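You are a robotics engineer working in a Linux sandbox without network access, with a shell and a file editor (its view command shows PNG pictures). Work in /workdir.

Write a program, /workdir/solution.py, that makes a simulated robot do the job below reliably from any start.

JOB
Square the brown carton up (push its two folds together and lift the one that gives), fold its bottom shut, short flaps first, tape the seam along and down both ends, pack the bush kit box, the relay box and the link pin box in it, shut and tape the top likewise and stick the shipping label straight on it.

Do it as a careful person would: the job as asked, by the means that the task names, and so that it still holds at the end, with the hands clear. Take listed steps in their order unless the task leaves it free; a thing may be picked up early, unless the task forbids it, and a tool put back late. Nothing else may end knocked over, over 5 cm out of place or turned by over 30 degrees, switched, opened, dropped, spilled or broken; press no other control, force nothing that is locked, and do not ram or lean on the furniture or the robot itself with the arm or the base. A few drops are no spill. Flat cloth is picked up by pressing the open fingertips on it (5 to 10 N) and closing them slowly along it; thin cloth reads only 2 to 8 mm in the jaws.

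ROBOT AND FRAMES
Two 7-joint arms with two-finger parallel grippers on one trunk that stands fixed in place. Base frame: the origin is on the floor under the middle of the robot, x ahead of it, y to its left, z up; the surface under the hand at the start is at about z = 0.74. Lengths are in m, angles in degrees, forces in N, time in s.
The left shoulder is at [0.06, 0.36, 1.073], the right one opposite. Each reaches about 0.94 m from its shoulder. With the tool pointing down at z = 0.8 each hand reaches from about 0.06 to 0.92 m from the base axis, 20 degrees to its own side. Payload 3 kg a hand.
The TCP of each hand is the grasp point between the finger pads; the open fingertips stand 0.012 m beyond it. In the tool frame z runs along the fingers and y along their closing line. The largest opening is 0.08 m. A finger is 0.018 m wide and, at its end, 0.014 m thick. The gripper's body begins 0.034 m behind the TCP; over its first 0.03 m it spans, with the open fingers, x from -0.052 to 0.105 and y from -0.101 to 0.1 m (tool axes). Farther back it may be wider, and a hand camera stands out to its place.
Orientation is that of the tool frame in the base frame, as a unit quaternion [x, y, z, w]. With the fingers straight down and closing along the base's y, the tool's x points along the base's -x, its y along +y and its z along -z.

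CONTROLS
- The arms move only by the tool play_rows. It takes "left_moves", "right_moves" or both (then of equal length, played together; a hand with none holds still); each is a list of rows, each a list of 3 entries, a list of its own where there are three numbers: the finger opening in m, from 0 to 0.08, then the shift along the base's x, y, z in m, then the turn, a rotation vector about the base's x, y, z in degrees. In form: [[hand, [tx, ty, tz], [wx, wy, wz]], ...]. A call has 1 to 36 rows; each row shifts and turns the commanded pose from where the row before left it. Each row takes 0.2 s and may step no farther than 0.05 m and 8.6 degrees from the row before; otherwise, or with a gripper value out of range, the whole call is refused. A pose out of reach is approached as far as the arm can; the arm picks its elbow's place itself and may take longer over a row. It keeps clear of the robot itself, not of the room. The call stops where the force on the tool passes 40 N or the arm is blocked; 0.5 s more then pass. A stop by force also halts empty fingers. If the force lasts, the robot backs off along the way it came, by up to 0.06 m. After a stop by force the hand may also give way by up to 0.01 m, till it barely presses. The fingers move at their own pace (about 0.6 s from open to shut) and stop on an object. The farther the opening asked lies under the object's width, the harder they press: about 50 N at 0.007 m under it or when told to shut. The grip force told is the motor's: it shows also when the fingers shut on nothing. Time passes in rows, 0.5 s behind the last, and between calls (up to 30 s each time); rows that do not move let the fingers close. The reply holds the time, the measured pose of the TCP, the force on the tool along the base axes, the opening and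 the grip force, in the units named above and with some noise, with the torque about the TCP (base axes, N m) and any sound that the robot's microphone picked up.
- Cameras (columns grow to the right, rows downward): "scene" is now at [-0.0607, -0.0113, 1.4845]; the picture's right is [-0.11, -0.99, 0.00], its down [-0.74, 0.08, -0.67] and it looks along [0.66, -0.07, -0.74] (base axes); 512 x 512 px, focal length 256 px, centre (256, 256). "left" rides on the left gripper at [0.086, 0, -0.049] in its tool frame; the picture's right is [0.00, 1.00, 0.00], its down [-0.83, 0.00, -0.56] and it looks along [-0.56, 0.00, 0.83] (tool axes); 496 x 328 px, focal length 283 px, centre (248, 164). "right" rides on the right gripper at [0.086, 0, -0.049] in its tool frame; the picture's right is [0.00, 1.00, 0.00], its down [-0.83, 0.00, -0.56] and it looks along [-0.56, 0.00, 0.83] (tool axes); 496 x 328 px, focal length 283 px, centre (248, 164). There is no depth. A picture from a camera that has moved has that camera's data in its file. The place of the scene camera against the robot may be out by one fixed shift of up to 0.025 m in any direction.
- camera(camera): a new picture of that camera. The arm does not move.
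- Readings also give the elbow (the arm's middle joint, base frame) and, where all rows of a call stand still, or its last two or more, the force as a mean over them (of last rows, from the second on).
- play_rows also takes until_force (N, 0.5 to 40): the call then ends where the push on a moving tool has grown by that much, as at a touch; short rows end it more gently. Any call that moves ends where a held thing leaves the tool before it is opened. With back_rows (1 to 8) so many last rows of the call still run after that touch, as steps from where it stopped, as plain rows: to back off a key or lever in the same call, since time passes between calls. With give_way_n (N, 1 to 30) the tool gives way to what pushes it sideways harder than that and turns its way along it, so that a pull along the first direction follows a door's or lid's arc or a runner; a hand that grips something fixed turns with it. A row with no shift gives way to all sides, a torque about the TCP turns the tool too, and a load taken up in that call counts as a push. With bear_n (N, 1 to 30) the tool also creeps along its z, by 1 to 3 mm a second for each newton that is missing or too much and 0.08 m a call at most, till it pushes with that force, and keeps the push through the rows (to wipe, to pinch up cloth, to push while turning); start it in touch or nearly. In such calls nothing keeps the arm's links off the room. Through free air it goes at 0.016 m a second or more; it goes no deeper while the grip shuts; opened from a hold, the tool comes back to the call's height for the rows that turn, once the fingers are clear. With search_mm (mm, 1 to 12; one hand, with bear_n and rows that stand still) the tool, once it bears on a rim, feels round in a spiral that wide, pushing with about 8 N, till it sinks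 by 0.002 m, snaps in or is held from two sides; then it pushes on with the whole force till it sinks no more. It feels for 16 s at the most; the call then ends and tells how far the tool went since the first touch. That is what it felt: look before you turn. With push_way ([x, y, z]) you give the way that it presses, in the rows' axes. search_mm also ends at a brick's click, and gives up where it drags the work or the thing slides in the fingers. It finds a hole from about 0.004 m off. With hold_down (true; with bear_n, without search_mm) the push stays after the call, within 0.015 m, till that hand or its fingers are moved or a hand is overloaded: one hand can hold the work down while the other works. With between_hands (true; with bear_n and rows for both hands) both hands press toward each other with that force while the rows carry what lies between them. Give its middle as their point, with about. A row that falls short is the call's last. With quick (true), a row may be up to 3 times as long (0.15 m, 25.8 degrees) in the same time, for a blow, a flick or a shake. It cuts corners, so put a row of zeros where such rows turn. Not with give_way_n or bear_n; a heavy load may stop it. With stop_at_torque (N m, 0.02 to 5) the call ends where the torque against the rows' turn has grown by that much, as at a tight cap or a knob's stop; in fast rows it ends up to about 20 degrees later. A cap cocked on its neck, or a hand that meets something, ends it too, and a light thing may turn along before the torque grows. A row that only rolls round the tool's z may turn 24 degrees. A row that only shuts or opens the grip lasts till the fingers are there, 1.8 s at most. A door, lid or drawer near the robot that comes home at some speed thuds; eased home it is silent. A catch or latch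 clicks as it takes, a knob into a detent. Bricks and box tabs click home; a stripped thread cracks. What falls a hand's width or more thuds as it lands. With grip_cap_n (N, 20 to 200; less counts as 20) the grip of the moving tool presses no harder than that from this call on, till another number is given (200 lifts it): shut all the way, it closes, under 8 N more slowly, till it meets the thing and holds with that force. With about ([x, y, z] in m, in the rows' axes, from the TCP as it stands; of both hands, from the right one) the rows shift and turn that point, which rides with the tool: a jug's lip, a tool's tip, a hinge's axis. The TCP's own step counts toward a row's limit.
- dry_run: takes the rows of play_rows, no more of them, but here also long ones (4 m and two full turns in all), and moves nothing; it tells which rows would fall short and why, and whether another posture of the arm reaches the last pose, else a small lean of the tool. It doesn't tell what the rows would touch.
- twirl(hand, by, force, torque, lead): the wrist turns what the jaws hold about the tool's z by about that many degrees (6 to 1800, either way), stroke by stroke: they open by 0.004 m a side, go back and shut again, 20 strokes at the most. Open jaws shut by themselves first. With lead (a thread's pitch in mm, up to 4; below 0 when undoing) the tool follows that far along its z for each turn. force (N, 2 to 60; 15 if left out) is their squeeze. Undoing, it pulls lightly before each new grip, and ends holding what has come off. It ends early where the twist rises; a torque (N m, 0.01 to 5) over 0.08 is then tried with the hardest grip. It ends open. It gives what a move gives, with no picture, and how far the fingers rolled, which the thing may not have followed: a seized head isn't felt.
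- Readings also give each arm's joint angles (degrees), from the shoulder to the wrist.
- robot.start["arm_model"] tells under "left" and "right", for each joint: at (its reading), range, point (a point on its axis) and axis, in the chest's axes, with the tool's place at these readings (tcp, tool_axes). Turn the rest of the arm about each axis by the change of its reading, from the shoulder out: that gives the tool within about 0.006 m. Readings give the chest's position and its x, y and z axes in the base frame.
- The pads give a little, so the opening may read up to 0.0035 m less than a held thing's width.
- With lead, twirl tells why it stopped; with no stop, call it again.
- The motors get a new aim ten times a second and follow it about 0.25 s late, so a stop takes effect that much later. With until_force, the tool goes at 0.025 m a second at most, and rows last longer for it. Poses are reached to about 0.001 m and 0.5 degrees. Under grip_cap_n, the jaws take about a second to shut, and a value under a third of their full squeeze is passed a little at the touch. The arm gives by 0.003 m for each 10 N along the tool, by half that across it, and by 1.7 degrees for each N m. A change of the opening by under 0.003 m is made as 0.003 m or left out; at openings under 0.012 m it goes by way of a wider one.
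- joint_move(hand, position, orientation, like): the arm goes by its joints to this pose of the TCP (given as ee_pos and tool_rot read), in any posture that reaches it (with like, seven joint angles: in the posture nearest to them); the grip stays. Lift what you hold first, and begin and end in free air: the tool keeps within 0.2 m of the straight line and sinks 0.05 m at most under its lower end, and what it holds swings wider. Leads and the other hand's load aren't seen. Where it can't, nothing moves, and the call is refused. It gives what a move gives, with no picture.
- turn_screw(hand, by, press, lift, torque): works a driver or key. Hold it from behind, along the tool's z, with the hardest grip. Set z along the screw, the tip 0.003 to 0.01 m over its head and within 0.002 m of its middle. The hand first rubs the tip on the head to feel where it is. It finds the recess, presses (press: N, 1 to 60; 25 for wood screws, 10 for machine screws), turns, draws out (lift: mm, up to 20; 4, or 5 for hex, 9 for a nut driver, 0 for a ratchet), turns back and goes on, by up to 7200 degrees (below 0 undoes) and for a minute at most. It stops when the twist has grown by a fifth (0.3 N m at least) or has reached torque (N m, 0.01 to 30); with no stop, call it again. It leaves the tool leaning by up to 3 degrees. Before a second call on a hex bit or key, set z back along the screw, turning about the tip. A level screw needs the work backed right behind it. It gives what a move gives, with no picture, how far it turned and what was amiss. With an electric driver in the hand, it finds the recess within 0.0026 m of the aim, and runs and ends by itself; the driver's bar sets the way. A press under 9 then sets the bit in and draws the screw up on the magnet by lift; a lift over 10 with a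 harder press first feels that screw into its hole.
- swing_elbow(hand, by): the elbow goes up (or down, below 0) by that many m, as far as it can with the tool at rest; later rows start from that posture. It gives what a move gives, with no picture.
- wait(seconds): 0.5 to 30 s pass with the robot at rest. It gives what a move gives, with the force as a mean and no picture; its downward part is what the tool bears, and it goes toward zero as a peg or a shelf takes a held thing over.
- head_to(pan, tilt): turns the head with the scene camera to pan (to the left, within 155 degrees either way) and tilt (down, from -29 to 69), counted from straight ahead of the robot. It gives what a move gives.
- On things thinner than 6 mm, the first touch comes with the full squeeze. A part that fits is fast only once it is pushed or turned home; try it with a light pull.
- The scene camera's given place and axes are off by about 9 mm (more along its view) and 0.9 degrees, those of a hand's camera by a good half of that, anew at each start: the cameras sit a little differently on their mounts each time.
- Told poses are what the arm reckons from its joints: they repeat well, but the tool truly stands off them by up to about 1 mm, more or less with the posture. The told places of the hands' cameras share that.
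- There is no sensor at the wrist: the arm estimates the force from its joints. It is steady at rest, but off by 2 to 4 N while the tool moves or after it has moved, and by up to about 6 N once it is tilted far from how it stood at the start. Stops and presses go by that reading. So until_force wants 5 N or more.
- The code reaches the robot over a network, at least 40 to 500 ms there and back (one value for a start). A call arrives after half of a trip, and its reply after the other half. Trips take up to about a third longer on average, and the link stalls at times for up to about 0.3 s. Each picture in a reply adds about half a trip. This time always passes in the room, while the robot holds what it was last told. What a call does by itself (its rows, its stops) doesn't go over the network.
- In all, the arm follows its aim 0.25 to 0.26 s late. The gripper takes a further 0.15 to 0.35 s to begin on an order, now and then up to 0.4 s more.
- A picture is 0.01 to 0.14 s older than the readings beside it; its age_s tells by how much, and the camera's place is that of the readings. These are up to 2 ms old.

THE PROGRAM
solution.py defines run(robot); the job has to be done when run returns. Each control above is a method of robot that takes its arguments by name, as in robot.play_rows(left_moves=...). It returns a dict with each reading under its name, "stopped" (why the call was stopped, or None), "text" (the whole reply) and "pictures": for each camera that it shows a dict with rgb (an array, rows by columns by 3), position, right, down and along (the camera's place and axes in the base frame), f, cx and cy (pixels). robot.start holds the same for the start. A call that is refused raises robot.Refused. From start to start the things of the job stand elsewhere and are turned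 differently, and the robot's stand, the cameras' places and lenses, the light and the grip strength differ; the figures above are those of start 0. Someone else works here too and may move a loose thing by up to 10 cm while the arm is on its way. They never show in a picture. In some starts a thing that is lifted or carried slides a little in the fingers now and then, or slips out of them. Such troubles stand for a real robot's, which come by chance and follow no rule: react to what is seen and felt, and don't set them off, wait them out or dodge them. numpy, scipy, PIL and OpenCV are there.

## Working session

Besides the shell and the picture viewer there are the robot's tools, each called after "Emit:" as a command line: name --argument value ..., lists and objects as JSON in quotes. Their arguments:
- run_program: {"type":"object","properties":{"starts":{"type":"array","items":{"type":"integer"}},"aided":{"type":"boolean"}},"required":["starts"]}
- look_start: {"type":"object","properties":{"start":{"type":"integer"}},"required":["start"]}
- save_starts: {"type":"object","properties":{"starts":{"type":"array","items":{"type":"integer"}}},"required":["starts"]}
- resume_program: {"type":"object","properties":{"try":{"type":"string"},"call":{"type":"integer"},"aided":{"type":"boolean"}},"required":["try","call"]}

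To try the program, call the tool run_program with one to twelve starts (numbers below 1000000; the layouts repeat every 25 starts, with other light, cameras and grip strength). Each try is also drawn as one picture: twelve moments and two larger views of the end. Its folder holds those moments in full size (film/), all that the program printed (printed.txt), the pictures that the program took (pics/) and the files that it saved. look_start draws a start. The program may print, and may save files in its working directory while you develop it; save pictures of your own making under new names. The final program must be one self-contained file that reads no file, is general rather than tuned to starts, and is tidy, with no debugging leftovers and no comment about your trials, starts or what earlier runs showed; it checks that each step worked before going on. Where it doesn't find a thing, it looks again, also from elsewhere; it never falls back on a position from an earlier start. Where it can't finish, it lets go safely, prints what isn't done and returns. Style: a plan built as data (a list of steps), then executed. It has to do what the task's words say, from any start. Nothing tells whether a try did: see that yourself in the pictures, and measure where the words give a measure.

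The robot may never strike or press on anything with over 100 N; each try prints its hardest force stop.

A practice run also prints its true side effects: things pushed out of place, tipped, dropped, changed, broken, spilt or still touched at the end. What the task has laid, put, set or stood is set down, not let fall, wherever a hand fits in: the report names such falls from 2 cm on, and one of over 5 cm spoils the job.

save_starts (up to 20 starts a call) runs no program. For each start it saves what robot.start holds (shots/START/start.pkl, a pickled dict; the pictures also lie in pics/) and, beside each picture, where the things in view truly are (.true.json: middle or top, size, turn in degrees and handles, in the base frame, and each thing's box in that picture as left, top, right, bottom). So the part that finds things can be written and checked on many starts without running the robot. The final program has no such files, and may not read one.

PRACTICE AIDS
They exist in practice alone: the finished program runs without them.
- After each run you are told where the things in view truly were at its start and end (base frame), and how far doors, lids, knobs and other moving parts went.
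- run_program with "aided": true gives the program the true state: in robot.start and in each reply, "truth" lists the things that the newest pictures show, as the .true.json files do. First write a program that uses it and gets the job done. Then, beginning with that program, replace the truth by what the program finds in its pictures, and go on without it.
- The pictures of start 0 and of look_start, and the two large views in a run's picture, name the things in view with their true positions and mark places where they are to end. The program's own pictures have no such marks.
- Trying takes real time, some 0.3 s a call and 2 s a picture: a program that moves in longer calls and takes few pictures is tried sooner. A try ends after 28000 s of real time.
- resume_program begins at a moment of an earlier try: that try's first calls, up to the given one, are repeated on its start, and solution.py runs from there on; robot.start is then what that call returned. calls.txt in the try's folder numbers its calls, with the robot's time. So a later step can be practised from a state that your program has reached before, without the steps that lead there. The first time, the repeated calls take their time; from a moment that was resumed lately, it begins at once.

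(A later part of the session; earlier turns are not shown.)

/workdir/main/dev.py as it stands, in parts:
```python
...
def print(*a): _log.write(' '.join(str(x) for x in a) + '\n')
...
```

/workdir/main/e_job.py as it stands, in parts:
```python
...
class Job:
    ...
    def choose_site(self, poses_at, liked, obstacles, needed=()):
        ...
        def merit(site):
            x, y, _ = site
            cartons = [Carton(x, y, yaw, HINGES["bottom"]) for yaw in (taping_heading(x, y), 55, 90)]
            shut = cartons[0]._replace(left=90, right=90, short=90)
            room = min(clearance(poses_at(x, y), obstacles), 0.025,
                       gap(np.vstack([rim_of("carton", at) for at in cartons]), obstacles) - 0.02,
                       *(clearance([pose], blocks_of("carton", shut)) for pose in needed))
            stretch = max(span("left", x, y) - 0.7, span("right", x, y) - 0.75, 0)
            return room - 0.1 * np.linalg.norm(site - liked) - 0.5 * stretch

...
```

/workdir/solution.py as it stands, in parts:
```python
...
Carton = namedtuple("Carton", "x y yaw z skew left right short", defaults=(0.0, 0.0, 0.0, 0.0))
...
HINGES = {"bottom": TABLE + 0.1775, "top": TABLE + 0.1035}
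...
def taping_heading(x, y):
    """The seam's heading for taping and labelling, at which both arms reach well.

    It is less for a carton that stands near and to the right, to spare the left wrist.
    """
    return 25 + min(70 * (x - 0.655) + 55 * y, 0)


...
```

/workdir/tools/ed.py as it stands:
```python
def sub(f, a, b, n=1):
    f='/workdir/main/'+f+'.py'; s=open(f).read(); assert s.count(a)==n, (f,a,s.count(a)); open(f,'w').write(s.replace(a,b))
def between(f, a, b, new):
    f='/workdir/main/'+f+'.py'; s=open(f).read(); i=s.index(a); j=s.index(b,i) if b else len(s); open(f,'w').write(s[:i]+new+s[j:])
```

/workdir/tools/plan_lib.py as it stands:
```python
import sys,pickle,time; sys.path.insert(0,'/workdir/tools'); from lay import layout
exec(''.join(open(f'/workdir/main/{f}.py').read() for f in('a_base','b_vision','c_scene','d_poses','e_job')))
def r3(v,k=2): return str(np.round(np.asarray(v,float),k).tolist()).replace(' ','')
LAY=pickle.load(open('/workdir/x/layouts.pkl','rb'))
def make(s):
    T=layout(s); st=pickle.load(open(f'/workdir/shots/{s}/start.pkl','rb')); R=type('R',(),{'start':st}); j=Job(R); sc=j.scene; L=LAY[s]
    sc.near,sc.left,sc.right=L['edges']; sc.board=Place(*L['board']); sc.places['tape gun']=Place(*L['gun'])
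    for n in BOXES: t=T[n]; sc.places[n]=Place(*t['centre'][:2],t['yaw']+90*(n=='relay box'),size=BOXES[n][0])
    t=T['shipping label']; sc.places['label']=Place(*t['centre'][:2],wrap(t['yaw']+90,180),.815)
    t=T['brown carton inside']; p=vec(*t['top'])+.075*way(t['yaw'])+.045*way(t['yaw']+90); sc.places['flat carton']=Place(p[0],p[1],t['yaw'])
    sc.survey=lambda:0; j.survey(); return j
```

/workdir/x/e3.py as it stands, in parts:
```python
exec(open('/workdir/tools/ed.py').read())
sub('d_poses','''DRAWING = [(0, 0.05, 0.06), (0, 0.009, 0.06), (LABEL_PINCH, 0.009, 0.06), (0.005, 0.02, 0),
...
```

```bash
cd /workdir && cat main/a_base.py main/d_poses.py
```

```text
"""Squares up a flat carton, tapes its bottom, packs three boxes, tapes its top and labels it.

The job is the list PLAN near the end. Before it come the geometry, the arms, the vision and the
steps themselves. Lengths are in m, angles in degrees, forces in N, all in the base frame.
"""
from collections import Counter, namedtuple
from contextlib import suppress
from itertools import product

import cv2
import numpy as np
from scipy.spatial.distance import cdist
from scipy.spatial.transform import Rotation


class Trouble(Exception):
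    """A move or a check did not come out as it should."""


def require(condition, complaint):
    if not condition:
        raise Trouble(complaint)


# ---------------------------------------------------------------------------------------------
# Geometry
# ---------------------------------------------------------------------------------------------

TABLE = 0.74
HANDS = ("left", "right")
SIDE = {"left": 1, "right": -1}
AHEAD, LEFT, UP = np.eye(3)

# A goal for one hand; an entry that is None stays as it is.
Pose = namedtuple("Pose", "p R grip", defaults=(None, None, None))


def vec(*values):
    return np.array(values, float)


def sin(degrees):
    return np.sin(np.radians(degrees))


def cos(degrees):
    return np.cos(np.radians(degrees))


def unit(vector):
    return vector / np.linalg.norm(vector)


def way(degrees):
    """The level unit vector with this heading."""
    return vec(cos(degrees), sin(degrees), 0)


def wrap(angle, period=360.0, near=0.0):
    """The angle that equals this one, up to whole periods, and lies closest to `near`."""
    return near + (angle - near + period / 2) % period - period / 2


def turn(axis, degrees):
    return Rotation.from_rotvec(unit(axis) * degrees, degrees=True).as_matrix()


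def axes(x, z):
    return np.column_stack([x, np.cross(z, x), z])


def tool(heading, tilt=0.0, camera=-1):
    """Fingers that point down, swung toward `heading` by `tilt` and closing across it.

    The hand camera is ahead of the fingers (1) or behind them (-1).
    """
    ahead = way(heading)
    return axes(camera * (ahead * cos(tilt) + UP * sin(tilt)), ahead * sin(tilt) - UP * cos(tilt))


def raised(pose, by):
    return pose._replace(p=pose.p + UP * by)


def block(*values):
    """All combinations of the given coordinates, as rows."""
    return np.array(np.meshgrid(*values), float).reshape(len(values), -1).T


# ---------------------------------------------------------------------------------------------
# The hands' shape, and their distance from the things on the table
# ---------------------------------------------------------------------------------------------

FINGER_TIP = 0.012
FINGER_HALF_WIDTH = 0.009
FINGER_THICKNESS = 0.014
WIDE_OPEN = 0.08
CAMERA_AT = vec(0.086, 0, -0.049)
CAMERA_LEAN = 34.2

# An upright block that stands on the table: middle, heading, half sizes and height of its top.
Obstacle = namedtuple("Obstacle", "x y yaw half_x half_y top")


def fingertips_at(point, R, grip=None, normal=None):
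    """The pose that puts the fingertips on a point; on a slanted surface their leading edge."""
    edge = 0.0 if normal is None else np.clip(6 * normal @ R[:, 0], -1, 1)
    return Pose(point - R[:, 2] * FINGER_TIP + R[:, 0] * FINGER_HALF_WIDTH * edge, R, grip)


def hand_points(pose):
    """Points spread over the fingers, the gripper's body, its camera and the wrist."""
    inner = pose.grip / 2
    outer = inner + FINGER_THICKNESS
    parts = [
        block((-0.009, 0.009), (-outer, -inner, inner, outer), (FINGER_TIP, -0.012)),
        block((-0.012, 0.012), (-outer - 0.014, outer + 0.014), (-0.03,)),
        block((-0.028, 0, 0.028), np.linspace(-0.104, 0.104, 15), (-0.036, -0.112)),
        block(np.linspace(-0.028, 0.028, 5), (-0.104, 0.104), np.linspace(-0.036, -0.112, 6)),
        block((-0.055,), (-0.04, 0, 0.04), (-0.04, -0.075, -0.112)),
        block((0.05, 0.07, 0.09, 0.11), (-0.024, 0, 0.024), (-0.04, -0.085)),
        np.array([way(angle) * 0.05 - UP * back
                  for angle in range(0, 360, 30) for back in (0.12, 0.16, 0.2, 0.24)]),
    ]
    return pose.p + np.vstack(parts) @ pose.R.T


def gap(points, obstacles):
    """The least distance between the points and the obstacles, below 0 where one is inside."""
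    least = 1.0
    for item in obstacles:
        offset = points - vec(item.x, item.y, item.top)
        beyond = np.column_stack([abs(offset @ way(item.yaw)) - item.half_x,
                                  abs(offset @ way(item.yaw + 90)) - item.half_y, offset[:, 2]])
        distance = np.linalg.norm(np.maximum(beyond, 0), axis=1) + np.minimum(beyond.max(1), 0)
        least = min(least, distance.min())
    return least


def clearance(poses, obstacles):
    return gap(np.vstack([hand_points(pose) for pose in poses]), obstacles)


# ---------------------------------------------------------------------------------------------
# The arms
# ---------------------------------------------------------------------------------------------

REST_POSTURE = (10, 5, 4, 115, 0, 60, 15)

# The most that a hand sinks in one row, so that meeting something is never a hard blow.
DESCENT = 0.02


def other(hand):
    return HANDS[hand == "left"]


def span(hand, x, y):
    """How far a spot on the table is from under the hand's shoulder."""
    return np.hypot(x - 0.06, y - 0.36 * SIDE[hand])


def rest_pose(hand):
    return Pose(vec(0.52, 0.45 * SIDE[hand], 1.12), tool(0))


class Chain:
    """The kinematics of one arm, for choosing postures and judging reach."""

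    def __init__(self, start, hand):
        model, chest = start["arm_model"][hand], np.array(start["chest position"])
        self.at = np.radians(model["at"])
        self.low, self.high = np.radians(model["range"]).T
        self.points = np.array(model["point"]) + chest
        self.axes = np.array([unit(np.array(axis, float)) for axis in model["axis"]])
        self.crosses = [np.cross(np.eye(3), axis) for axis in self.axes]
        self.tcp = np.array(model["tcp"]) + chest
        self.tool = Rotation.from_matrix(np.array(model["tool_axes"]).T).as_matrix()

    def forward(self, q):
        """The tool's pose at these joint angles (radians), and the Jacobian there."""
        R, shift, points, directions = np.eye(3), np.zeros(3), [], []
        for point, axis, cross, angle in zip(self.points, self.axes, self.crosses, q - self.at):
            points.append(R @ point + shift)
            directions.append(R @ axis)
            step = np.eye(3) + np.sin(angle) * cross + (1 - np.cos(angle)) * cross @ cross
            shift = shift + R @ (point - step @ point)
            R = R @ step
        p, directions = R @ self.tcp + shift, np.array(directions)
        jacobian = np.vstack([np.cross(directions, p - np.array(points)).T, 0.3 * directions.T])
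        return Pose(p, R @ self.tool), jacobian

    def solve(self, goal, like):
        """Joint angles near `like` for the goal, and the degrees left to the nearest joint stop.

        The margin is negative where the goal is out of reach.
        """
        q = np.radians(like)
        for _ in range(40):
            pose, jacobian = self.forward(q)
            twist = Rotation.from_matrix(goal.R @ pose.R.T).as_rotvec()
            error = np.r_[goal.p - pose.p, 0.3 * twist]
            if np.linalg.norm(error) < 5e-4:
                return np.degrees(q), np.degrees(np.minimum(q - self.low, self.high - q).min())
            change = jacobian.T @ np.linalg.solve(jacobian @ jacobian.T + 1e-4 * np.eye(6), error)
            q = np.clip(q + change * min(1, 0.3 / abs(change).max()), self.low, self.high)
        return np.degrees(q), -1.0


class Arms:
    """Moves both arms through goals given as absolute poses."""

    def __init__(self, robot):
        self.robot = robot
        self.reading = dict(robot.start)
        self.chain = {hand: Chain(robot.start, hand) for hand in HANDS}
        self.aim = {hand: self.measured(hand, WIDE_OPEN) for hand in HANDS}
        self.ceiling = TABLE + 0.3
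        self.heard = ""

    def call(self, control, **arguments):
        reply = getattr(self.robot, control)(**arguments)
        self.reading.update(reply)
        self.heard += "".join(line for line in reply["text"].splitlines() if "heard" in line)
        return reply

    def measured(self, hand, grip=None):
        return Pose(np.array(self.reading[hand + "_ee_pos"], float),
                    Rotation.from_quat(self.reading[hand + "_tool_rot"]).as_matrix(), grip)

    def force(self, hand):
        return np.array(self.reading[hand + "_wrist_force"], float)

    def opening(self, hand):
        return self.reading[hand + "_grip_width"]

    def take_up(self, hands):
        """After a stop, the commanded poses are the measured ones."""
        for hand in hands:
            self.aim[hand] = self.measured(hand, self.aim[hand].grip)

    def rows(self, paths, step, spin, least, ramp):
        """Rows that lead through the goals, with both hands reaching theirs at the same time."""
        rows = {hand: [] for hand in paths}
        for goals in zip(*paths.values()):
            legs, count = [], least
            for hand, goal in zip(paths, goals):
                start = self.aim[hand]
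                goal = Pose(*(old if new is None else new for old, new in zip(start, goal)))
                shift = goal.p - start.p
                twist = Rotation.from_matrix(goal.R @ start.R.T).as_rotvec(degrees=True)
                count = max(count, np.linalg.norm(shift) / step, np.linalg.norm(twist) / spin,
                            -shift[2] / DESCENT)
                legs.append((hand, start.grip if ramp else goal.grip, goal.grip, shift, twist))
                self.aim[hand] = goal
            count = int(np.ceil(count))
            for hand, first, last, shift, twist in legs:
                rows[hand] += [[float(grip), (shift / count).tolist(), (twist / count).tolist()]
                               for grip in np.linspace(first, last, count + 1)[1:]]
        return rows

    def move(self, paths, step=0.04, spin=8.0, least=1, ramp=False, **options):
        """Lead each hand through its list of poses. True where `until_force` felt a touch."""
        rows = self.rows(paths, step, spin, least, ramp)
        for first in range(0, len(rows[next(iter(rows))]), 36):
            batch = {hand + "_moves": moves[first:first + 36] for hand, moves in rows.items()}
            reply = self.call("play_rows", **batch, **options)
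            stopped = reply["stopped"]
            if stopped:
                self.take_up(HANDS if "limit" in stopped else paths)
                touched = "as was asked" in stopped or "blocked" in stopped
                require(touched and "until_force" in options, stopped)
                return True
            for hand in paths:
                if any(key.startswith(hand) and "out of reach" in key for key in reply):
                    short = np.linalg.norm(self.aim[hand].p - self.measured(hand).p)
                    self.take_up([hand] if short < 0.012 else paths)
                    require(short < 0.012, f"the {hand} arm does not reach")
        return False

    def go(self, hand, *poses, **options):
        return self.move({hand: poses}, **options)

    def both(self, poses_of, **options):
        """Move both hands at once, through the poses that `poses_of(hand)` lists."""
        return self.move({hand: poses_of(hand) for hand in HANDS}, **options)

    def grasp(self, hand, force):
        """Shut the fingers and give the width that they stopped at."""
        self.go(hand, Pose(grip=0.0), grip_cap_n=force)
        return self.opening(hand)

    def press(self, hand, direction, force, give):
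        """Advance in short moves until the push has grown by `force`; `give` is in m per N."""
        free = self.force(hand)
        for _ in range(7):
            missing = force - (free - self.force(hand)) @ direction
            if missing < 1:
                return
            self.go(hand, Pose(self.aim[hand].p + direction * min(missing * give, 0.006)))

    def overhead(self, pose):
        """The pose, raised as far as needed for the whole hand to pass over everything."""
        lowest = hand_points(pose._replace(grip=WIDE_OPEN))[:, 2].min()
        return raised(pose, max(0.0, self.ceiling - lowest))

    def perch(self, hand, pose, like=None):
        """The place overhead of a pose, drawn toward the shoulder if the arm falls short of it."""
        goal = self.overhead(pose)
        homeward = unit((self.chain[hand].points[0] - goal.p) * (1, 1, 0))
        goals = [goal._replace(p=goal.p + homeward * nearer) for nearer in np.arange(5) * 0.02]
        return next((goal for goal in goals if self.posture(hand, goal, like)[1] > 2), goal)

    def rise(self, *hands):
        paths = {hand: [self.perch(hand, self.aim[hand], self.reading[hand + "_joint angles"])]
                 for hand in hands}
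        if any(path[0].p[2] > self.aim[hand].p[2] + 0.003 for hand, path in paths.items()):
            self.move(paths)

    def posture(self, hand, pose, like=None):
        """Joint angles for a pose and their margin; by default the rest posture, rolled to suit."""
        if like is None:
            outward = np.degrees(np.arctan2(SIDE[hand] * pose.p[1] - 0.36, pose.p[0] - 0.06))
            camera = np.degrees(np.arctan2(SIDE[hand] * pose.R[1, 0], pose.R[0, 0]))
            like = REST_POSTURE[:6] + (wrap(camera - outward - 165, near=-45),)
        return self.chain[hand].solve(pose, like)

    def can_reach(self, hand, pose, like=None):
        """Whether the arm gets to the pose, and to the place overhead of it."""
        return all(self.posture(hand, goal, like)[1] > 5 for goal in (pose, self.overhead(pose)))

    def swing(self, hand, pose, angles, splits=2):
        """Go by the joints; a way that is refused is tried in two halves."""
        try:
            reply = self.call("joint_move", hand=hand, position=pose.p.tolist(),
                              orientation=Rotation.from_matrix(pose.R).as_quat().tolist(),
                              like=[float(angle) for angle in angles])
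        except self.robot.Refused as refusal:
            require(splits > 0, f"the {hand} arm finds no way: {refusal}")
            between = (np.array(self.reading[hand + "_joint angles"]) + angles) / 2
            half = self.overhead(self.chain[hand].forward(np.radians(between))[0])
            self.swing(hand, half, self.chain[hand].solve(half, between)[0], splits - 1)
            self.swing(hand, pose, angles, splits - 1)
            return
        self.aim[hand] = pose._replace(grip=self.aim[hand].grip)
        if reply["stopped"]:
            self.take_up([hand])
            raise Trouble(reply["stopped"])

    def travel(self, hand, pose, like=None):
        """Rise, then go by the joints to a place overhead of the pose, in the posture given."""
        self.rise(hand)
        goal = self.perch(hand, pose, like)
        self.swing(hand, goal, self.posture(hand, goal, like)[0])

    def reach(self, hand, pose, like=None):
        """Get to a pose: straight where it is close, else by way of a place overhead of it."""
        aim = self.aim[hand]
        turned = Rotation.from_matrix(pose.R @ aim.R.T).magnitude()
        if np.linalg.norm((pose.p - aim.p)[:2]) > 0.12 or turned > np.radians(45):
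            self.travel(hand, pose, like)
        aim = self.aim[hand]
        if np.linalg.norm(pose.p - aim.p) > 1e-4 or pose.grip != aim.grip or turned > 1e-3:
            self.go(hand, pose)

    def rest(self, *hands):
        away = [hand for hand in hands
                if np.linalg.norm(self.aim[hand].p - rest_pose(hand).p) > 0.01]
        if away:
            self.rise(*away)
        for hand in away:
            self.travel(hand, rest_pose(hand))

    def make_way(self, hand, pose):
        """Rest a hand if it is close to a pose that the other hand is to take."""
        if cdist(hand_points(self.aim[hand]), hand_points(pose)).min() < 0.05:
            self.rest(hand)


# ---------------------------------------------------------------------------------------------
# Hand poses for the work on the carton
# ---------------------------------------------------------------------------------------------

# The height of the upper long flaps' hinges while the carton stands upside down, and upright.
HINGES = {"bottom": TABLE + 0.1775, "top": TABLE + 0.1035}

# The height at which the hands hold the carton when it first stands.
STANDING = TABLE + 0.133

# Joint angles near those that each kind of work needs.
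POSTURES = {
    "end on": {"left": (2, 10, -9, 111, 73, 96, -93), "right": (5, 10, -2, 112, 77, 88, -91)},
    "long flaps": {"left": (-12, 16, 26, 123, 60, 45, -124), "right": (20, 45, 0, 70, 30, 70, -60)},
    "turning": {"left": (20, 25, -10, 115, 80, 45, -120), "right": (10, 55, 5, 60, 40, 80, -110)},
    "holding": {"right": (0, 55, 48, 72, -45, 50, 25)},
    "label": {"left": (10, 48, 10, 78, 20, 70, -125), "right": (10, 45, 0, 85, 115, 30, -15)},
}

# Stages of opening the flat carton: the angle between its two lower walls, how far the longer
# one is lifted, the squeeze, the left and right tool's tilt, and how far the push has moved
# from the fingers' sides to their tips. The carton is sheared past square, as it springs back.
OPENING = [(2, 0, -15, 0, 0, 0), (2, 0, 6, 0, 0, 0), (2, 0, 28, 0, 0, 0), (6, 0, 28, 0, 0, 0),
           (12, 0, 20, 0, 0, 0), (25, 0, 12, 0, 0, 0), (40, 6, 9, 3, 3, 0), (55, 16, 8, 8, 10, 0),
           (70, 27, 7, 12, 16, 0), (90, 34, 7, 20, 22, 0), (105, 39, 7, 32, 32, 0),
           (120, 42, 7, 48, 48, 0.3), (135, 43, 8, 65, 65, 0.7), (135, 43, 12, 80, 80, 1)]


def taping_heading(x, y):
    """The seam's heading for taping and labelling, at which both arms reach well.

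    It is less for a carton that stands near and to the right, to spare the left wrist.
    """
    return 25 + min(70 * (x - 0.655) + 55 * y, 0)


def opening_pose(flat, hand, stage):
    """Fingers on one fold of the flat carton, pushing it toward the other fold."""
    angle, lift, squeeze, left_tilt, right_tilt, tips = stage
    along = way(flat.yaw)
    knee = middle(flat, 0.003) + along * 0.035 - way(flat.yaw + 90) * 0.008
    short = along * cos(angle - lift) + UP * sin(angle - lift)
    left = knee + 0.22 * (UP * sin(lift) - along * cos(lift)) + 0.006 * tips * short
    right = knee + (0.15 - 0.006 * tips) * short
    push = unit(right - left) * squeeze / 1700
    if hand == "left":
        fold, R, depth = left + push, tool(flat.yaw, left_tilt), 0.0105
    else:
        fold, R, depth = right - push, tool(flat.yaw + 180, right_tilt), 0.0052
    return Pose(fold + R @ vec(0.009 * (1 - tips), 0, -depth * (1 - tips) - 0.014 * tips), R, 0.04)


def standing_pose(flat, hand, point, roll, apart=0.0):
    """The hand while the opened carton is carried to a point and rolled onto its top flaps."""
    left, right = (opening_pose(flat, side, OPENING[-1]).p for side in HANDS)
    frame = turn(UP, (-90 - flat.yaw) * roll / 90) @ turn(way(flat.yaw), -roll)
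    offset = ((left - right) / 2 - way(flat.yaw) * apart) * SIDE[hand]
    R = tool(flat.yaw + 90 - 90 * SIDE[hand], 80 + 10 * min(roll / 45, 1))
    return Pose(point + frame @ offset, frame @ R, 0.04)


def end_on_pose(carton, hand, lower, upper, depth):
    """Fingers that reach in over one end of a carton whose seam runs from right to left.

    The two fingers are given as (inward, upward) from the hinge of the near long flap.
    """
    inward, across = -SIDE[hand] * way(carton.yaw), way(carton.yaw - 90)
    pointing = inward * cos(15) - UP * sin(15)
    hinge = (middle(carton) - way(carton.yaw - 90 - carton.skew) * 0.0755
             + inward * (depth - 0.11))
    first, second = (hinge + across * a + UP * b + inward * (b - lower[1]) * sin(15) / cos(15)
                     for a, b in (lower, upper))
    R = axes(unit(np.cross(first - second, pointing)) * SIDE[hand], pointing)
    opening = np.clip(np.linalg.norm(second - first) - FINGER_THICKNESS, 0, WIDE_OPEN)
    return Pose((first + second) / 2 - R[:, 2] * 0.006, R, opening)


def flap_pose(carton, hand, angle, radius=0.06, tilt=55, inside=False):
    """Fingertips on the hand's long flap, with that flap folded in by `angle` from upright."""
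    heading = carton.yaw - 90 * SIDE[hand]
    inward = way(heading)
    normal = (UP * sin(angle) - inward * cos(angle)) * (-1 if inside else 1)
    point = (middle(carton) - inward * 0.076 + normal * 0.002
             + (inward * sin(angle) + UP * cos(angle)) * radius)
    return fingertips_at(point, tool(heading, tilt), 0.06 if inside else WIDE_OPEN, normal)


def bracing_pose(carton, back=0.0):
    """The left hand astride its edge of the carton: one finger on the flap, one at the wall."""
    inward = way(carton.yaw - 90)
    on_flap, at_wall = (middle(carton, up) - inward * (0.0765 - across)
                        for across, up in ((0.044, 0.008), (-0.004, -0.025)))
    R = axes(-way(carton.yaw), np.cross(way(carton.yaw), unit(on_flap - at_wall)))
    return fingertips_at((on_flap + at_wall) / 2 - R[:, 2] * back, R,
                         np.linalg.norm(on_flap - at_wall))


def pinching_pose(carton, hand, flap, bend):
    """Fingers astride the middle of the left or the right long flap, bent in from upright."""
    outward = way(carton.yaw + 90 * SIDE[flap] - carton.skew)
    fold = turn(way(carton.yaw), bend * SIDE[flap])
    return Pose(middle(carton) + outward * 0.0765 + fold @ UP * 0.063,
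                fold @ tool(carton.yaw, 0, SIDE[hand]))


def on_top(carton, along, across=0.0, height=0.0):
    """A point over the shut flaps, counted from the middle of the seam."""
    return middle(carton, 0.001 + height) + way(carton.yaw) * along + way(carton.yaw + 90) * across


def pressing_pose(point, heading, tilt, grip):
    return fingertips_at(point, tool(heading, tilt), grip, UP)


# The right hand presses both long flaps down and turns aside to make room for the gun:
# its heading from the seam's, its tilt, its height over the shut flaps and its opening.
HOLDING = [(0, 20, 0.075, 0.08), (0, 20, 0.03, 0.08), (0, 20, 0.015, 0.06), (0, 20, 0.005, 0.04),
           (0, 20, -0.002, 0.025), (30, 25, -0.002, 0.025), (55, 28, -0.002, 0.04),
           (76, 30, -0.002, 0.06), (76, 45, -0.003, 0.06), (72, 45, -0.005, 0.054)]

# The way of the gun's roller: along the seam, over the shut flaps, and the gun's lean. Each part
# but the first begins where the roller has felt its way onto a face of the carton.
STROKE = {
    "approach": [(-0.155, -0.041, -15), (-0.134, -0.041, -15)],
    "near end": [(-0.116, -0.041, -15), (-0.116, -0.004, -15), (-0.115, 0.006, -15),
                 (-0.112, 0.014, -15), (-0.108, 0.026, -15), (-0.1, 0.026, -15), (-0.1, 0.02, -15)],
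    "onto the top": [(-0.1, 0.0115, -15), (-0.085, 0.012, -15)],
    "seam": [(-0.03, 0.0125, 0), (0.03, 0.0125, 15), (0.08, 0.011, 35)],
    "round the edge": [(0.11, 0.009, 50), (0.125, 0.009, 50), (0.136, 0.002, 50),
                       (0.138, -0.008, 50), (0.133, -0.009, 50)],
    "far end": [(0.119, -0.009, 50), (0.118, -0.038, 50)],
    "cutting": [(0.1195, -0.038, 42), (0.1205, -0.036, 39), (0.1215, -0.032, 36),
                (0.122, -0.028, 33)],
    "away": [(0.15, -0.034, 38), (0.155, 0.04, 30)],
}
GUN_HOLD = Pose(GUN_GRIP, tool(0))


def gun_taking_poses(gun):
    """The hand on the handle of a gun that lies on its side, and on its way up from there."""
    return [raised(absolute(GUN_HOLD, gun), up)._replace(grip=0.06) for up in (0, 0.05, 0.1)]


def gun_leaning_poses(gun):
    """The hand as it grips a gun that stands on its edge, lifts it, leans it and lowers it."""
    grip = Pose(middle(gun, 0.003) + way(gun.yaw) * 0.008, tool(gun.yaw, 20), 0.06)
    leaning = raised(grip._replace(R=turn(way(gun.yaw), -0.49 * gun.over) @ grip.R), 0.06)
    return [grip, raised(grip, 0.06), leaning, raised(leaning, TABLE + 0.068 - leaning.p[2])]


def gun_hanging_poses(gun):
    """The hand as it takes an upturned gun by the handle's end, and lifts that till it hangs."""
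    end = vec(gun.x, gun.y, TABLE + 0.029) - way(gun.yaw) * 0.048
    return [Pose(end + way(gun.yaw) * ahead + UP * up, tool(gun.yaw, 0, 1), 0.06)
            for ahead, up in ((0, 0), (0, 0.06), (0.04, 0.16), (0.1, 0.25), (0.1, 0.36))]


def gun_swinging_poses(gun, length=0.285):
    """The hand as it swings a gun that stands on its nose down to a place, hub upward."""
    nose = absolute(Pose(vec(0.138, -0.0165, 0), tool(0)), gun).p
    return [Pose(nose + UP * length * sin(angle) + (UP * 0.03 - way(gun.yaw) * length) * cos(angle),
                 tool(gun.yaw, tilt))
            for angle, tilt in ((90, 45), (75, 45), (60, 42), (45, 33), (25, 15), (8, 0), (0, 0))]


def taping_pose(carton, along, height, lean, across=0.0, hold=GUN_HOLD):
    """The hand that holds the gun with its roller there, leaning forward by `lean`."""
    gun = axes(-UP * cos(lean) - way(carton.yaw) * sin(lean), way(carton.yaw + 90))
    return Pose(on_top(carton, along, across, height) + gun @ (hold.p - GUN_ROLLER), gun @ hold.R)


def clamping_pose(hand, point, yaw, roll, tilt, press):
    """Fingertips on one long wall, opposite those of the other hand, rolled about their line."""
    frame = turn(UP, yaw) @ turn(LEFT, roll)
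    R = tool(-90 * SIDE[hand], 90 - tilt)
    wall = HALF_WIDTH - press + FINGER_HALF_WIDTH * abs(sin(tilt))
    return Pose(point + frame @ (LEFT * SIDE[hand] * wall - R[:, 2] * FINGER_TIP), frame @ R, 0.07)


# The fingertips as they pinch the label and draw it off: along it from its free end, over it,
# and their opening. The lower finger gets well under the end before it lifts it, as the glue may
# hold where it first touches.
DRAWING = [(0, 0.05, 0.05), (0, -0.004, 0.05), (0.0345, -0.004, 0.05), (0.03, 0.0085, 0.02),
           (0.013, 0.026, 0), (-0.01, 0.06, 0), (-0.02, 0.13, 0)]

# The held end of the label on its way down: along its place, over it, and the fingers' pitch.
LAYING = [(0.008, 0.085, 48), (0.006, 0.073, 48), (-0.006, 0.061, 50), (-0.015, 0.05, 52),
          (-0.022, 0.038, 55), (-0.027, 0.026, 56)]


def label_hold(label):
    """Fingers that pinch the label's end aslant from the right, to keep clear of the carton."""
    slant = np.clip(42 - 0.35 * label.yaw, 35, 53)
    return fingertips_at(-AHEAD * FINGER_HALF_WIDTH * sin(slant), axes(way(slant + 90), way(slant)))


def label_pose(place, hold, along, height, pitch):
    """The hand that holds the label's end there, pointing down along it."""
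    x, y, z = middle(place, height) + way(place.yaw) * along
    return absolute(hold, Place(x, y, place.yaw, z, pitch))


def drawing_poses(label):
    hold = label_hold(label)
    return [label_pose(label, hold, along - HALF_LABEL[0], height, 45)._replace(grip=grip)
            for along, height, grip in DRAWING]


def dabbing_pose(place, along, height, heading=180, tilt=10):
    return pressing_pose(middle(place, height) + way(place.yaw) * along, place.yaw + heading, tilt,
                         0.025)


def standing_poses(x, y):
    """The poses that come closest to other things, when the carton is first stood at this place."""
    return [standing_pose(Place(x, y, -90), hand, vec(x, y, STANDING), 90, 0.075) for hand in HANDS]


def closing_poses(x, y):
    """The same for folding and taping it."""
    taping, end_on = (Carton(x, y, yaw, HINGES["top"]) for yaw in (taping_heading(x, y), 90))
    poses = [taping_pose(taping, 0.14, -0.04, lean)._replace(grip=0.02) for lean in (50, 30)]
    poses += [flap_pose(taping, "right", 0, 0.004, 40), flap_pose(taping, "right", -25),
              bracing_pose(taping)]
    for hand in HANDS:
        poses += [end_on_pose(end_on, hand, (0.058, 0.02), (-0.006, 0.06), -0.05),
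                  end_on_pose(end_on, hand, (0.058, 0.005), (-0.023, 0.052), 0.024),
                  clamping_pose(hand, vec(x - 0.04, y, TABLE + 0.15), taping.yaw, 0, 12, -0.03)]
    return poses


def packing_poses(x, y):
    """The same for setting it down right way up, and packing it."""
    return [pose for hand in HANDS for pose in (
        clamping_pose(hand, vec(x + 0.045, y, TABLE + 0.085), 0, 180, -14, -0.03),
        flap_pose(Carton(x, y, 0, HINGES["top"]), hand, -68, 0.078, 42))]


# How a box is held: the camera's heading from the box's own, how far the fingers swing toward
# the camera and sideways, how far along the box they are and how deep their tips reach.
Grasp = namedtuple("Grasp", "side tilt roll shift depth")


def box_pose(place, grasp):
    length, width, height = place.size
    heading, skew = place.yaw + grasp.side, wrap(grasp.side, 90)
    across = width if abs(wrap(grasp.side, 180)) < 45 else length
    R = turn(way(heading), grasp.roll) @ tool(heading, grasp.tilt, 1)
    point = middle(place, height + FINGER_TIP - grasp.depth) + way(heading - skew) * grasp.shift
    return Pose(point, R, min(across + 0.022 + 0.03 * abs(sin(skew)), WIDE_OPEN))


def box_grasps(place, hand):
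    """The ways to take a box, each with a measure of how awkward it is; the plainest first."""
    length = place.size[0]
    found = []
    for side, skew, tilt, roll, shift, depth in block(
            range(0, 360, 90 if length < 0.06 else 180), (0, -25, 25), (0, -20, 20, -35, 35, 48),
            (0, -15, 15), (0, -0.2, 0.2, -0.33, 0.33), (0.022, 0.016)):
        swing = abs(wrap(SIDE[hand] * (place.yaw + side + skew) - 115))
        if swing < 150 and abs(shift) * length < length / 2 - 0.012:
            cost = (swing / 60 + side % 180 / 30 + abs(skew) / 6 + abs(tilt) / 15 + abs(roll) / 4
                    + abs(shift) * 6 - depth * 200)
            found.append((cost, Grasp(side + skew, tilt, roll, shift * length, depth)))
    return sorted(found)
```

```bash
cd /workdir && python - <<'E'
exec(open('tools/ed.py').read())
sub('e_job','''            cartons = [Carton(x, y, yaw, HINGES["bottom"]) for yaw in (taping_heading(x, y), 55, 90)]
''','''            cartons = [Carton(x, y, yaw, HINGES["bottom"])
                       for yaw in (taping_heading(x, y), 55, 90)]
''')
E
tools/C; awk 'length>100' solution.py; sed -n 300,525p main/e_job.py
```

```text
2202 solution.py
ec35502e5cb1856db99032483846529e  solution.py
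    def square_up(self):
        """Push the folds together, follow the one that rises, and stand the carton bottom up."""
        arms, scene = self.arms, self.scene
        flat = scene.places["flat carton"]
        x, y, _ = self.choose_site(standing_poses, self.site, scene.obstacles("flat carton"))

        def through(stages, **options):
            return arms.both(lambda hand: [opening_pose(flat, hand, stage) for stage in stages],
                             **options)

        for hand in HANDS:
            arms.travel(hand, opening_pose(flat, hand, OPENING[0]))
        arms.both(lambda hand: [raised(opening_pose(flat, hand, OPENING[0]), 0.03)])
        require(not through(OPENING[:1], step=0.01, until_force=12), "the fingers met something")
        through(OPENING[1:-2], least=4)
        with suppress(Trouble):  # where the walls meet their stops, a force stop does no harm
            through(OPENING[-2:], least=6)
        through(OPENING[-1:], least=3)
        lifted = (arms.aim["left"].p + arms.aim["right"].p) / 2 + UP * 0.06
        high, standing = vec(x, y, lifted[2]), vec(x, y, STANDING)
        carried = [(lifted, 0), ((lifted + high) / 2, 45), (high, 90), (standing + UP * 0.012, 90)]
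        arms.both(lambda hand: [standing_pose(flat, hand, *stage) for stage in carried], spin=6)
        arms.both(lambda hand: [standing_pose(flat, hand, standing, 90)], step=0.004)
        arms.both(lambda hand: [standing_pose(flat, hand, standing, 90, 0.075),
                                standing_pose(flat, hand, standing + UP * 0.05, 90, 0.11)],
                  step=0.01)
        del scene.places["flat carton"]
        scene.carton = Carton(x, y, 53, HINGES["bottom"], -9)
        carton = scene.inspect_carton()
        require(abs(carton.skew) < 20, "the carton is not square")

    # ----- Folding -------------------------------------------------------------------------------

    def pinching_path(self, carton, goal):
        """The opening, hand and poses for sliding the carton; a far flap is bent toward the arm."""
        stages = [Carton(*values) for values in np.linspace(carton, goal, 10)]
        for bend, opening in ((0, 0.05), (14, 0.07), (25, WIDE_OPEN)):
            paths = [(hand, [pinching_pose(stage, hand, flap, angle)
                             for stage, angle in zip(stages, np.linspace(bend, 0, 10))])
                     for flap in reversed(HANDS) for hand in HANDS if getattr(carton, flap) < 25]
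            paths = [(hand, poses) for hand, poses in paths if self.arms.can_reach(hand, poses[0])]
            if paths:
                return opening, *max(paths, key=lambda path: sum(self.arms.can_reach(path[0], pose)
                                                                 for pose in path[1][3::3]))
        raise Trouble("no upright flap is within reach")

    def swivel(self, yaw):
        """Pinch an upright long flap and slide the carton round until its seam has this heading."""
        arms, scene = self.arms, self.scene
        for _ in range(3):
            carton = scene.carton
            goal = carton._replace(x=self.site[0], y=self.site[1], yaw=yaw)
            if np.linalg.norm(middle(carton) - middle(goal)) < 0.022 and abs(carton.yaw - yaw) < 6:
                return
            opening, hand, (first, *sliding) = self.pinching_path(carton, goal)
            arms.rest(other(hand))
            arms.reach(hand, Pose(first.p - first.R[:, 2] * 0.05, first.R, opening))
            arms.go(hand, first, step=0.02)
            require(0.001 < arms.grasp(hand, FLAP_GRIP) < 0.008, "the flap is not in the fingers")
            arms.go(hand, *(raised(pose, 0.001) for pose in sliding))
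            self.let_go(hand, 0.04)
            scene.inspect_carton(x=goal.x, y=goal.y, yaw=yaw)
        raise Trouble("the carton does not slide into place")

    def swivel_for_taping(self):
        self.swivel(taping_heading(*self.site[:2]))

    def fold_short_flaps(self):
        """Press both short flaps down from the ends, and crease one long flap over them.

        The lower fingers stay on the short flaps and keep the carton from sliding. Halfway they
        step out from under the long flap, one after the other, so that it can be pressed flat.
        """
        arms, scene = self.arms, self.scene
        carton = scene.carton
        under, beyond = 0.046 if carton.left < 25 else 0.058, 0.097

        def level(height, depth):
            return (under, height), (under - 0.081, height + 0.047), depth

        def folding(angle, inward, height=0.004, depth=0.024):
            return (inward, height), (0.058 * sin(angle) - 0.011 * cos(angle),
                                      0.058 * cos(angle) + 0.011 * sin(angle)), depth

        def through(*stages, hands=HANDS, step=0.008):
            arms.move({hand: [end_on_pose(carton, hand, *stage) for stage in stages]
                       for hand in hands}, step=step, spin=3, ramp=True)

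        for hand in HANDS:
            arms.travel(hand, end_on_pose(carton, hand, *level(0.13, -0.06)),
                        POSTURES["end on"][hand])
        through(level(0.13, -0.06), level(0.055, -0.025), step=0.03)
        through(level(0.05, 0.012), level(0.032, 0.024), level(0.005, 0.024))
        through(*(folding(angle, under) for angle in (0, 20, 40, 55)))
        for hand in HANDS:
            through(folding(38, under, 0.014), folding(35, under, 0.016, -0.028),
                    folding(35, beyond, 0.028, -0.028), folding(35, beyond, 0.028),
                    folding(35, beyond), folding(55, beyond), hands=[hand])
        through(*(folding(angle, beyond) for angle in (72, 90, 72, 52, 32)))
        through(folding(32, beyond, 0.02), folding(32, beyond, 0.02, -0.06), step=0.02)
        carton = scene.inspect_carton(left=40, right=carton.right, short=85)
        require(carton.left > 28 and carton.short > 50, "the short flaps have sprung back")

    def fold_long_flaps(self):
        """Fold the left flap and then the right one, each while the other hand backs the carton."""
        arms, scene = self.arms, self.scene
        carton = scene.carton

        def right(*stage):
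            return flap_pose(carton, "right", *stage)

        arms.travel("left", bracing_pose(carton, 0.06))
        arms.travel("right", right(-40), POSTURES["long flaps"]["right"])
        arms.move({"left": [bracing_pose(carton, 0.1), bracing_pose(carton, 0.06)],
                   "right": [right(-40, 0.09), right(-40, 0.03, 40)]})
        arms.go("right", right(0, 0.004, 40), step=0.008)
        arms.go("left", bracing_pose(carton), step=0.008)
        arms.go("right", right(-12, 0.06, 48),
                *(right(angle, 0.057) for angle in (12, 30, 50, 72, 92)), step=0.008)
        arms.both(lambda hand: [raised(arms.aim[hand], 0.08)], step=0.02)
        carton = scene.inspect_carton(left=42, right=42, short=85)
        require(min(carton.left, carton.right) > 28, "the long flaps have sprung back")

    # ----- Taping --------------------------------------------------------------------------------

    def can_take(self, name, poses):
        """Whether the left hand reaches the first pose, and has room in all of them."""
        return (clearance(poses, self.scene.obstacles(name)) > 0
                and self.arms.can_reach("left", poses[0]))

    def lean_gun_over(self, poses):
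        """Grip a gun that stands on its edge, and lean it so far that it lies down hub upward."""
        arms = self.arms
        self.pick_up("fallen gun", "left", poses[0], 0.027, FULL_GRIP)
        arms.go("left", *(pose._replace(grip=None) for pose in poses[1:-1]), step=0.01, spin=5)
        self.set_down("left", poses[-1])
        arms.go("left", Pose(grip=0.07))
        self.back_out("left")

    def room_for_gun(self):
        """The place within easy reach that has the most room for swinging the gun down."""
        obstacles = self.scene.obstacles("fallen gun")

        def room(place):
            poses = [pose._replace(grip=0.06) for pose in gun_swinging_poses(place)]
            return min(clearance(poses, obstacles), gap(rim_of("tape gun", place), obstacles))

        return max((Place(0.69, y, yaw) for y, yaw in block(np.linspace(0.26, 0.47, 8), (0, 20))),
                   key=room)

    def swing_gun_over(self, poses):
        """Let an upturned gun hang from a light grip, and lay it down the other way up."""
        arms, place = self.arms, self.room_for_gun()
        standing = gun_swinging_poses(place, 0.24)[0]
        self.pick_up("fallen gun", "left", poses[0], 0.021, BOX_GRIP)
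        arms.go("left", *(pose._replace(grip=None) for pose in poses[1:]), step=0.015)
        arms.travel("left", Pose(standing.p + UP * 0.14, tool(place.yaw)))
        self.taken_at["left"] = standing
        arms.go("left", raised(standing, 0.09), step=0.012, spin=5)
        arms.go("left", standing, step=0.01, until_force=8)
        *swinging, last = gun_swinging_poses(place, arms.aim["left"].p[2] - TABLE)
        arms.go("left", *swinging[1:], step=0.012, spin=5)
        self.set_down("left", last)
        self.let_go("left", 0.03)

    def find_gun(self):
        """Measure the gun as it lies hub upward; a fallen gun may first have to be laid so."""
        for _ in range(4):
            self.scene.places.pop("fallen gun", None)
            with suppress(Trouble):
                return self.scene.inspect("tape gun", "left")
            gun = self.scene.inspect_fallen_gun()
            poses = gun_hanging_poses(gun) if gun.over == 180 else gun_leaning_poses(gun)
            if gun.over == 0 or not self.can_take("fallen gun", poses):
                self.draw_out("fallen gun")
            elif gun.over == 180:
                self.swing_gun_over(poses)
            else:
                self.lean_gun_over(poses)
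        raise Trouble("the tape gun does not lie hub upward")

    def take_gun(self):
        """Lift the gun, dragging it clear first if need be; gives how it sat in the fingers."""
        arms, scene = self.arms, self.scene
        arms.rest("right")
        gun = self.find_gun()
        if not self.can_take("tape gun", gun_taking_poses(gun)):
            self.draw_out("tape gun")
            gun = self.find_gun()
            require(self.can_take("tape gun", gun_taking_poses(gun)), "the tape gun is hemmed in")
        self.pick_up("tape gun", "left", gun_taking_poses(gun)[0], 0.02, FULL_GRIP)
        self.taken_at["left"] = absolute(GUN_HOLD, self.gun_home)
        gripped = scene.in_fingers("tape gun", "left", GUN_HOLD)
        arms.go("left", raised(arms.aim["left"], 0.03), step=0.01)
        arms.rise("left")
        return gripped

    def hold_down(self):
        self.arms.press("right", -UP, HOLDING_FORCE - self.arms.force("right")[2], 0.0004)

    def tape_is_cut(self):
        """Whether the snap of the blade was heard later than the rip of the roll."""
        return self.arms.heard.rfind("snap") > self.arms.heard.rfind("rip")

    def tape(self):
        """Hold the flaps shut and run the gun up one end, along the seam and down the other."""
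        arms, scene, carton = self.arms, self.scene, self.scene.carton
        ahead, aside = way(carton.yaw), way(carton.yaw + 90)
        felt = np.zeros(3)

        def roll(stages, onto=None, give=0.0011):
            poses = [taping_pose(carton, *stage, hold=hold) for stage in stages]
            if onto is not None:
                arms.press("left", onto, ROLLER_FORCE, give)
                felt[:] = arms.aim["left"].p - poses[0].p
            arms.go("left", *(pose._replace(p=pose.p + felt) for pose in poses), step=0.005,
                    spin=2.5)

        gripped = self.take_gun()
        arms.go("left", taping_pose(carton, -0.16, 0.1, -10, 0.15))
        holding = [pressing_pose(on_top(carton, 0.05, 0, height), carton.yaw + heading, tilt, grip)
                   for heading, tilt, height, grip in HOLDING]
        arms.reach("right", holding[0], POSTURES["holding"]["right"])
        arms.go("right", *holding[1:], step=0.005, spin=5, ramp=True)
        self.hold_down()
        arms.go("left", taping_pose(carton, -0.165, 0.03, -12, 0.05))
```

```bash
cd /workdir && cat tools/dry.py | head -80; for n in 17 8 18; do timeout 180 python tools/dry.py $n 2>&1 | tail -12; done
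```

```text
"""Runs the plan on the kinematic mock with vision stubbed out: catches coding errors and reach problems."""
exec(open('/workdir/tools/plan_lib.py').read())
from mockbot import Mock
s=int(sys.argv[1]); j=make(s); sc=j.scene; m=Mock(s,verbose=False); j.arms=sc.arms=Arms(m)
def require(c,t):
    if not c and 'fingers' not in t and 'cut' not in t and 'between' not in t and 'grip' not in t and 'slipped' not in t: print('   (',t,')')
sc.snap=lambda n:type('V',(),{'position':j.arms.measured(n).p+j.arms.measured(n).R@CAMERA_AT}) if n!='scene' else None
def inspect(name,hand,side=180):
    sc.view_of(hand,middle(sc.places[name],THINGS[name].height),side,THINGS[name].distance); return sc.places[name]
sc.inspect=inspect; sc.in_fingers=lambda n,h,p,size=None,view=None:Place(0,0,0,0,0,size); sc.tape_shows=lambda *a:True; sc.in_carton=lambda n,h:sc.view_of(h,middle(sc.carton,-.06),180,.36,22) or True
def fit(v,t,g,d,*a,**k): return g,1.0
for i,st in enumerate(PLAN[1:],1):
    print("[%d]"%i,end=""); t0=time.time(); st.action(j,*st.arguments); print("(%ds)"%(time.time()-t0),end="") if time.time()-t0>8 else 0
print(m.n,m.t)
if len(sys.argv)>2: print(sc.carton)
268 l m 5 e0 z0.85 [42,24,-15,102,7,55,114]  <<<
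269 l m 4 e0 z1.01 [43,19,-17,97,6,65,115]  <<<
[17][18][19][20][21]329 r m52 e0 z0.87 [9,47,16,90,51,63,-127] gap -0.028 hand/hand <<<
330 l m47 e0 z0.90 [19,16,8,126,63,21,-6] r m54 e0 z0.89 [8,39,16,91,50,67,-122] gap -0.026 hand/hand <<<
331 l m46 e0 z0.99 [21,0,3,125,41,35,19] r m63 e0 z0.98 [6,27,16,86,49,78,-109] gap -0.030 hand/hand <<<
[22]344 l m 4 e0 z1.01 [21,-45,15,170,136,52,34]  <<<
[23][24][25]437 l m65 e0 z0.96 [5,33,12,97,39,56,-112] gap -0.016 hand/hand <<<
438 l m65 e0 z0.91 [6,34,13,104,43,48,-117] gap -0.038 hand/hand <<<
439 l m62 e0 z0.89 [6,36,14,104,43,47,-118] gap -0.037 hand/hand <<<
440 r m61 e0 z0.89 [18,31,14,113,87,38,5] gap -0.033 flange/hand <<<
441 r m44 e0 z0.88 [15,20,17,129,106,41,-21] gap -0.030 flange/hand <<<
[26][27]459 1081.8000000000563
254 l m 3 e0 z0.85 [49,32,-21,91,12,60,115]  <<<
255 l m 2 e0 z1.01 [50,28,-22,85,11,69,116]  <<<
[17][18][19][20][21]315 r m52 e0 z0.87 [8,46,15,91,51,63,-127] gap -0.028 hand/hand <<<
316 l m48 e0 z0.90 [19,17,9,125,62,21,-5] r m55 e0 z0.89 [7,38,16,93,51,67,-122] gap -0.026 hand/hand <<<
317 l m47 e0 z0.99 [21,1,3,124,41,35,19] r m64 e0 z0.98 [6,26,16,87,49,78,-109] gap -0.030 hand/hand <<<
[22]330 l m 5 e0 z1.01 [24,-43,12,168,136,50,31]  <<<
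[23][24][25]423 l m64 e0 z0.96 [5,34,12,96,38,56,-112] gap -0.014 hand/hand <<<
424 l m64 e0 z0.91 [6,34,14,103,42,48,-116] gap -0.037 hand/hand <<<
425 l m61 e0 z0.89 [7,37,14,103,43,47,-117] gap -0.036 hand/hand <<<
426 r m60 e0 z0.89 [16,31,14,113,86,42,4] gap -0.032 flange/hand <<<
427 r m44 e0 z0.88 [13,20,17,130,104,44,-21] gap -0.029 flange/hand <<<
[26][27]445 1052.0000000000532
134 l m 5 e0 z1.01 [6,-37,28,162,138,58,33]  <<<
[10][11][12][13][14][15][16][17][18][19][20][21]328 r m45 e0 z0.87 [14,53,17,79,49,61,-120] gap -0.028 hand/hand <<<
329 l m45 e0 z0.90 [15,14,4,128,63,26,-12] r m47 e0 z0.89 [13,46,17,81,49,65,-115] gap -0.026 hand/hand <<<
330 l m44 e0 z0.99 [16,-2,0,126,42,39,11] r m56 e0 z0.98 [12,35,18,75,47,75,-103] gap -0.030 hand/hand <<<
[22]343 l m 0 e9 z1.01 [9,-52,9,174,120,61,42]  <<<
355 l m 1 e0 z1.01 [11,-23,22,164,142,64,17]  <<<
[23][24][25]436 l m66 e0 z0.96 [2,33,8,97,39,61,-117] gap -0.018 hand/hand <<<
437 l m66 e0 z0.91 [3,32,10,105,43,53,-122] gap -0.039 hand/hand <<<
438 l m64 e0 z0.89 [3,35,10,105,43,51,-123] gap -0.038 hand/hand <<<
439 r m62 e0 z0.90 [27,36,13,103,85,29,12] gap -0.034 flange/hand <<<
440 r m51 e0 z0.89 [23,26,18,119,113,30,-21] gap -0.031 flange/hand <<<
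[26][27]458 1078.000000000056
```

```bash
cd /workdir && cat tools/plan_lib.py | head -40; cat > x/sites.py <<'E'
exec(open('/workdir/tools/plan_lib.py').read())
for s in range(25):
    j=make(s)
    print(s, np.round(j.site[:2],3), round(taping_heading(*j.site[:2]),1), 'near',round(j.scene.near,3))
E
timeout 500 python x/sites.py
```

```text
import sys,pickle,time; sys.path.insert(0,'/workdir/tools'); from lay import layout
exec(''.join(open(f'/workdir/main/{f}.py').read() for f in('a_base','b_vision','c_scene','d_poses','e_job')))
def r3(v,k=2): return str(np.round(np.asarray(v,float),k).tolist()).replace(' ','')
LAY=pickle.load(open('/workdir/x/layouts.pkl','rb'))
def make(s):
    T=layout(s); st=pickle.load(open(f'/workdir/shots/{s}/start.pkl','rb')); R=type('R',(),{'start':st}); j=Job(R); sc=j.scene; L=LAY[s]
    sc.near,sc.left,sc.right=L['edges']; sc.board=Place(*L['board']); sc.places['tape gun']=Place(*L['gun'])
    for n in BOXES: t=T[n]; sc.places[n]=Place(*t['centre'][:2],t['yaw']+90*(n=='relay box'),size=BOXES[n][0])
    t=T['shipping label']; sc.places['label']=Place(*t['centre'][:2],wrap(t['yaw']+90,180),.815)
    t=T['brown carton inside']; p=vec(*t['top'])+.075*way(t['yaw'])+.045*way(t['yaw']+90); sc.places['flat carton']=Place(p[0],p[1],t['yaw'])
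    sc.survey=lambda:0; j.survey(); return j
0 [0.68 0.04] 25 near 0.58
1 [0.68 0.04] 25 near 0.58
2 [0.66 0.03] 25 near 0.525
3 [0.66 0.03] 25 near 0.525
4 [0.66 0.03] 25 near 0.522
5 [0.66 0.03] 25 near 0.53
6 [0.63 0.05] 25 near 0.522
7 [0.659 0.03 ] 25 near 0.559
8 [0.63 0.02] 24.4 near 0.53
9 [0.64 0.02] 25 near 0.53
10 [0.66 0.03] 25 near 0.524
11 [0.66 0.03] 25 near 0.52
12 [0.66 0.05] 25 near 0.53
13 [0.66 0.03] 25 near 0.515
14 [0.65 0.04] 25 near 0.519
15 [0.662 0.03 ] 25 near 0.532
16 [0.665 0.03 ] 25 near 0.535
17 [0.63 0.03] 24.9 near 0.525
18 [0.64 0.1 ] 25 near 0.525
19 [0.64 0.03] 25 near 0.53
20 [0.663 0.04 ] 25 near 0.533
21 [ 0.66 -0.  ] 25 near 0.53
22 [0.65 0.03] 25 near 0.514
23 [ 0.63 -0.03] 21.6 near 0.53
24 [0.66 0.03] 25 near 0.513
```

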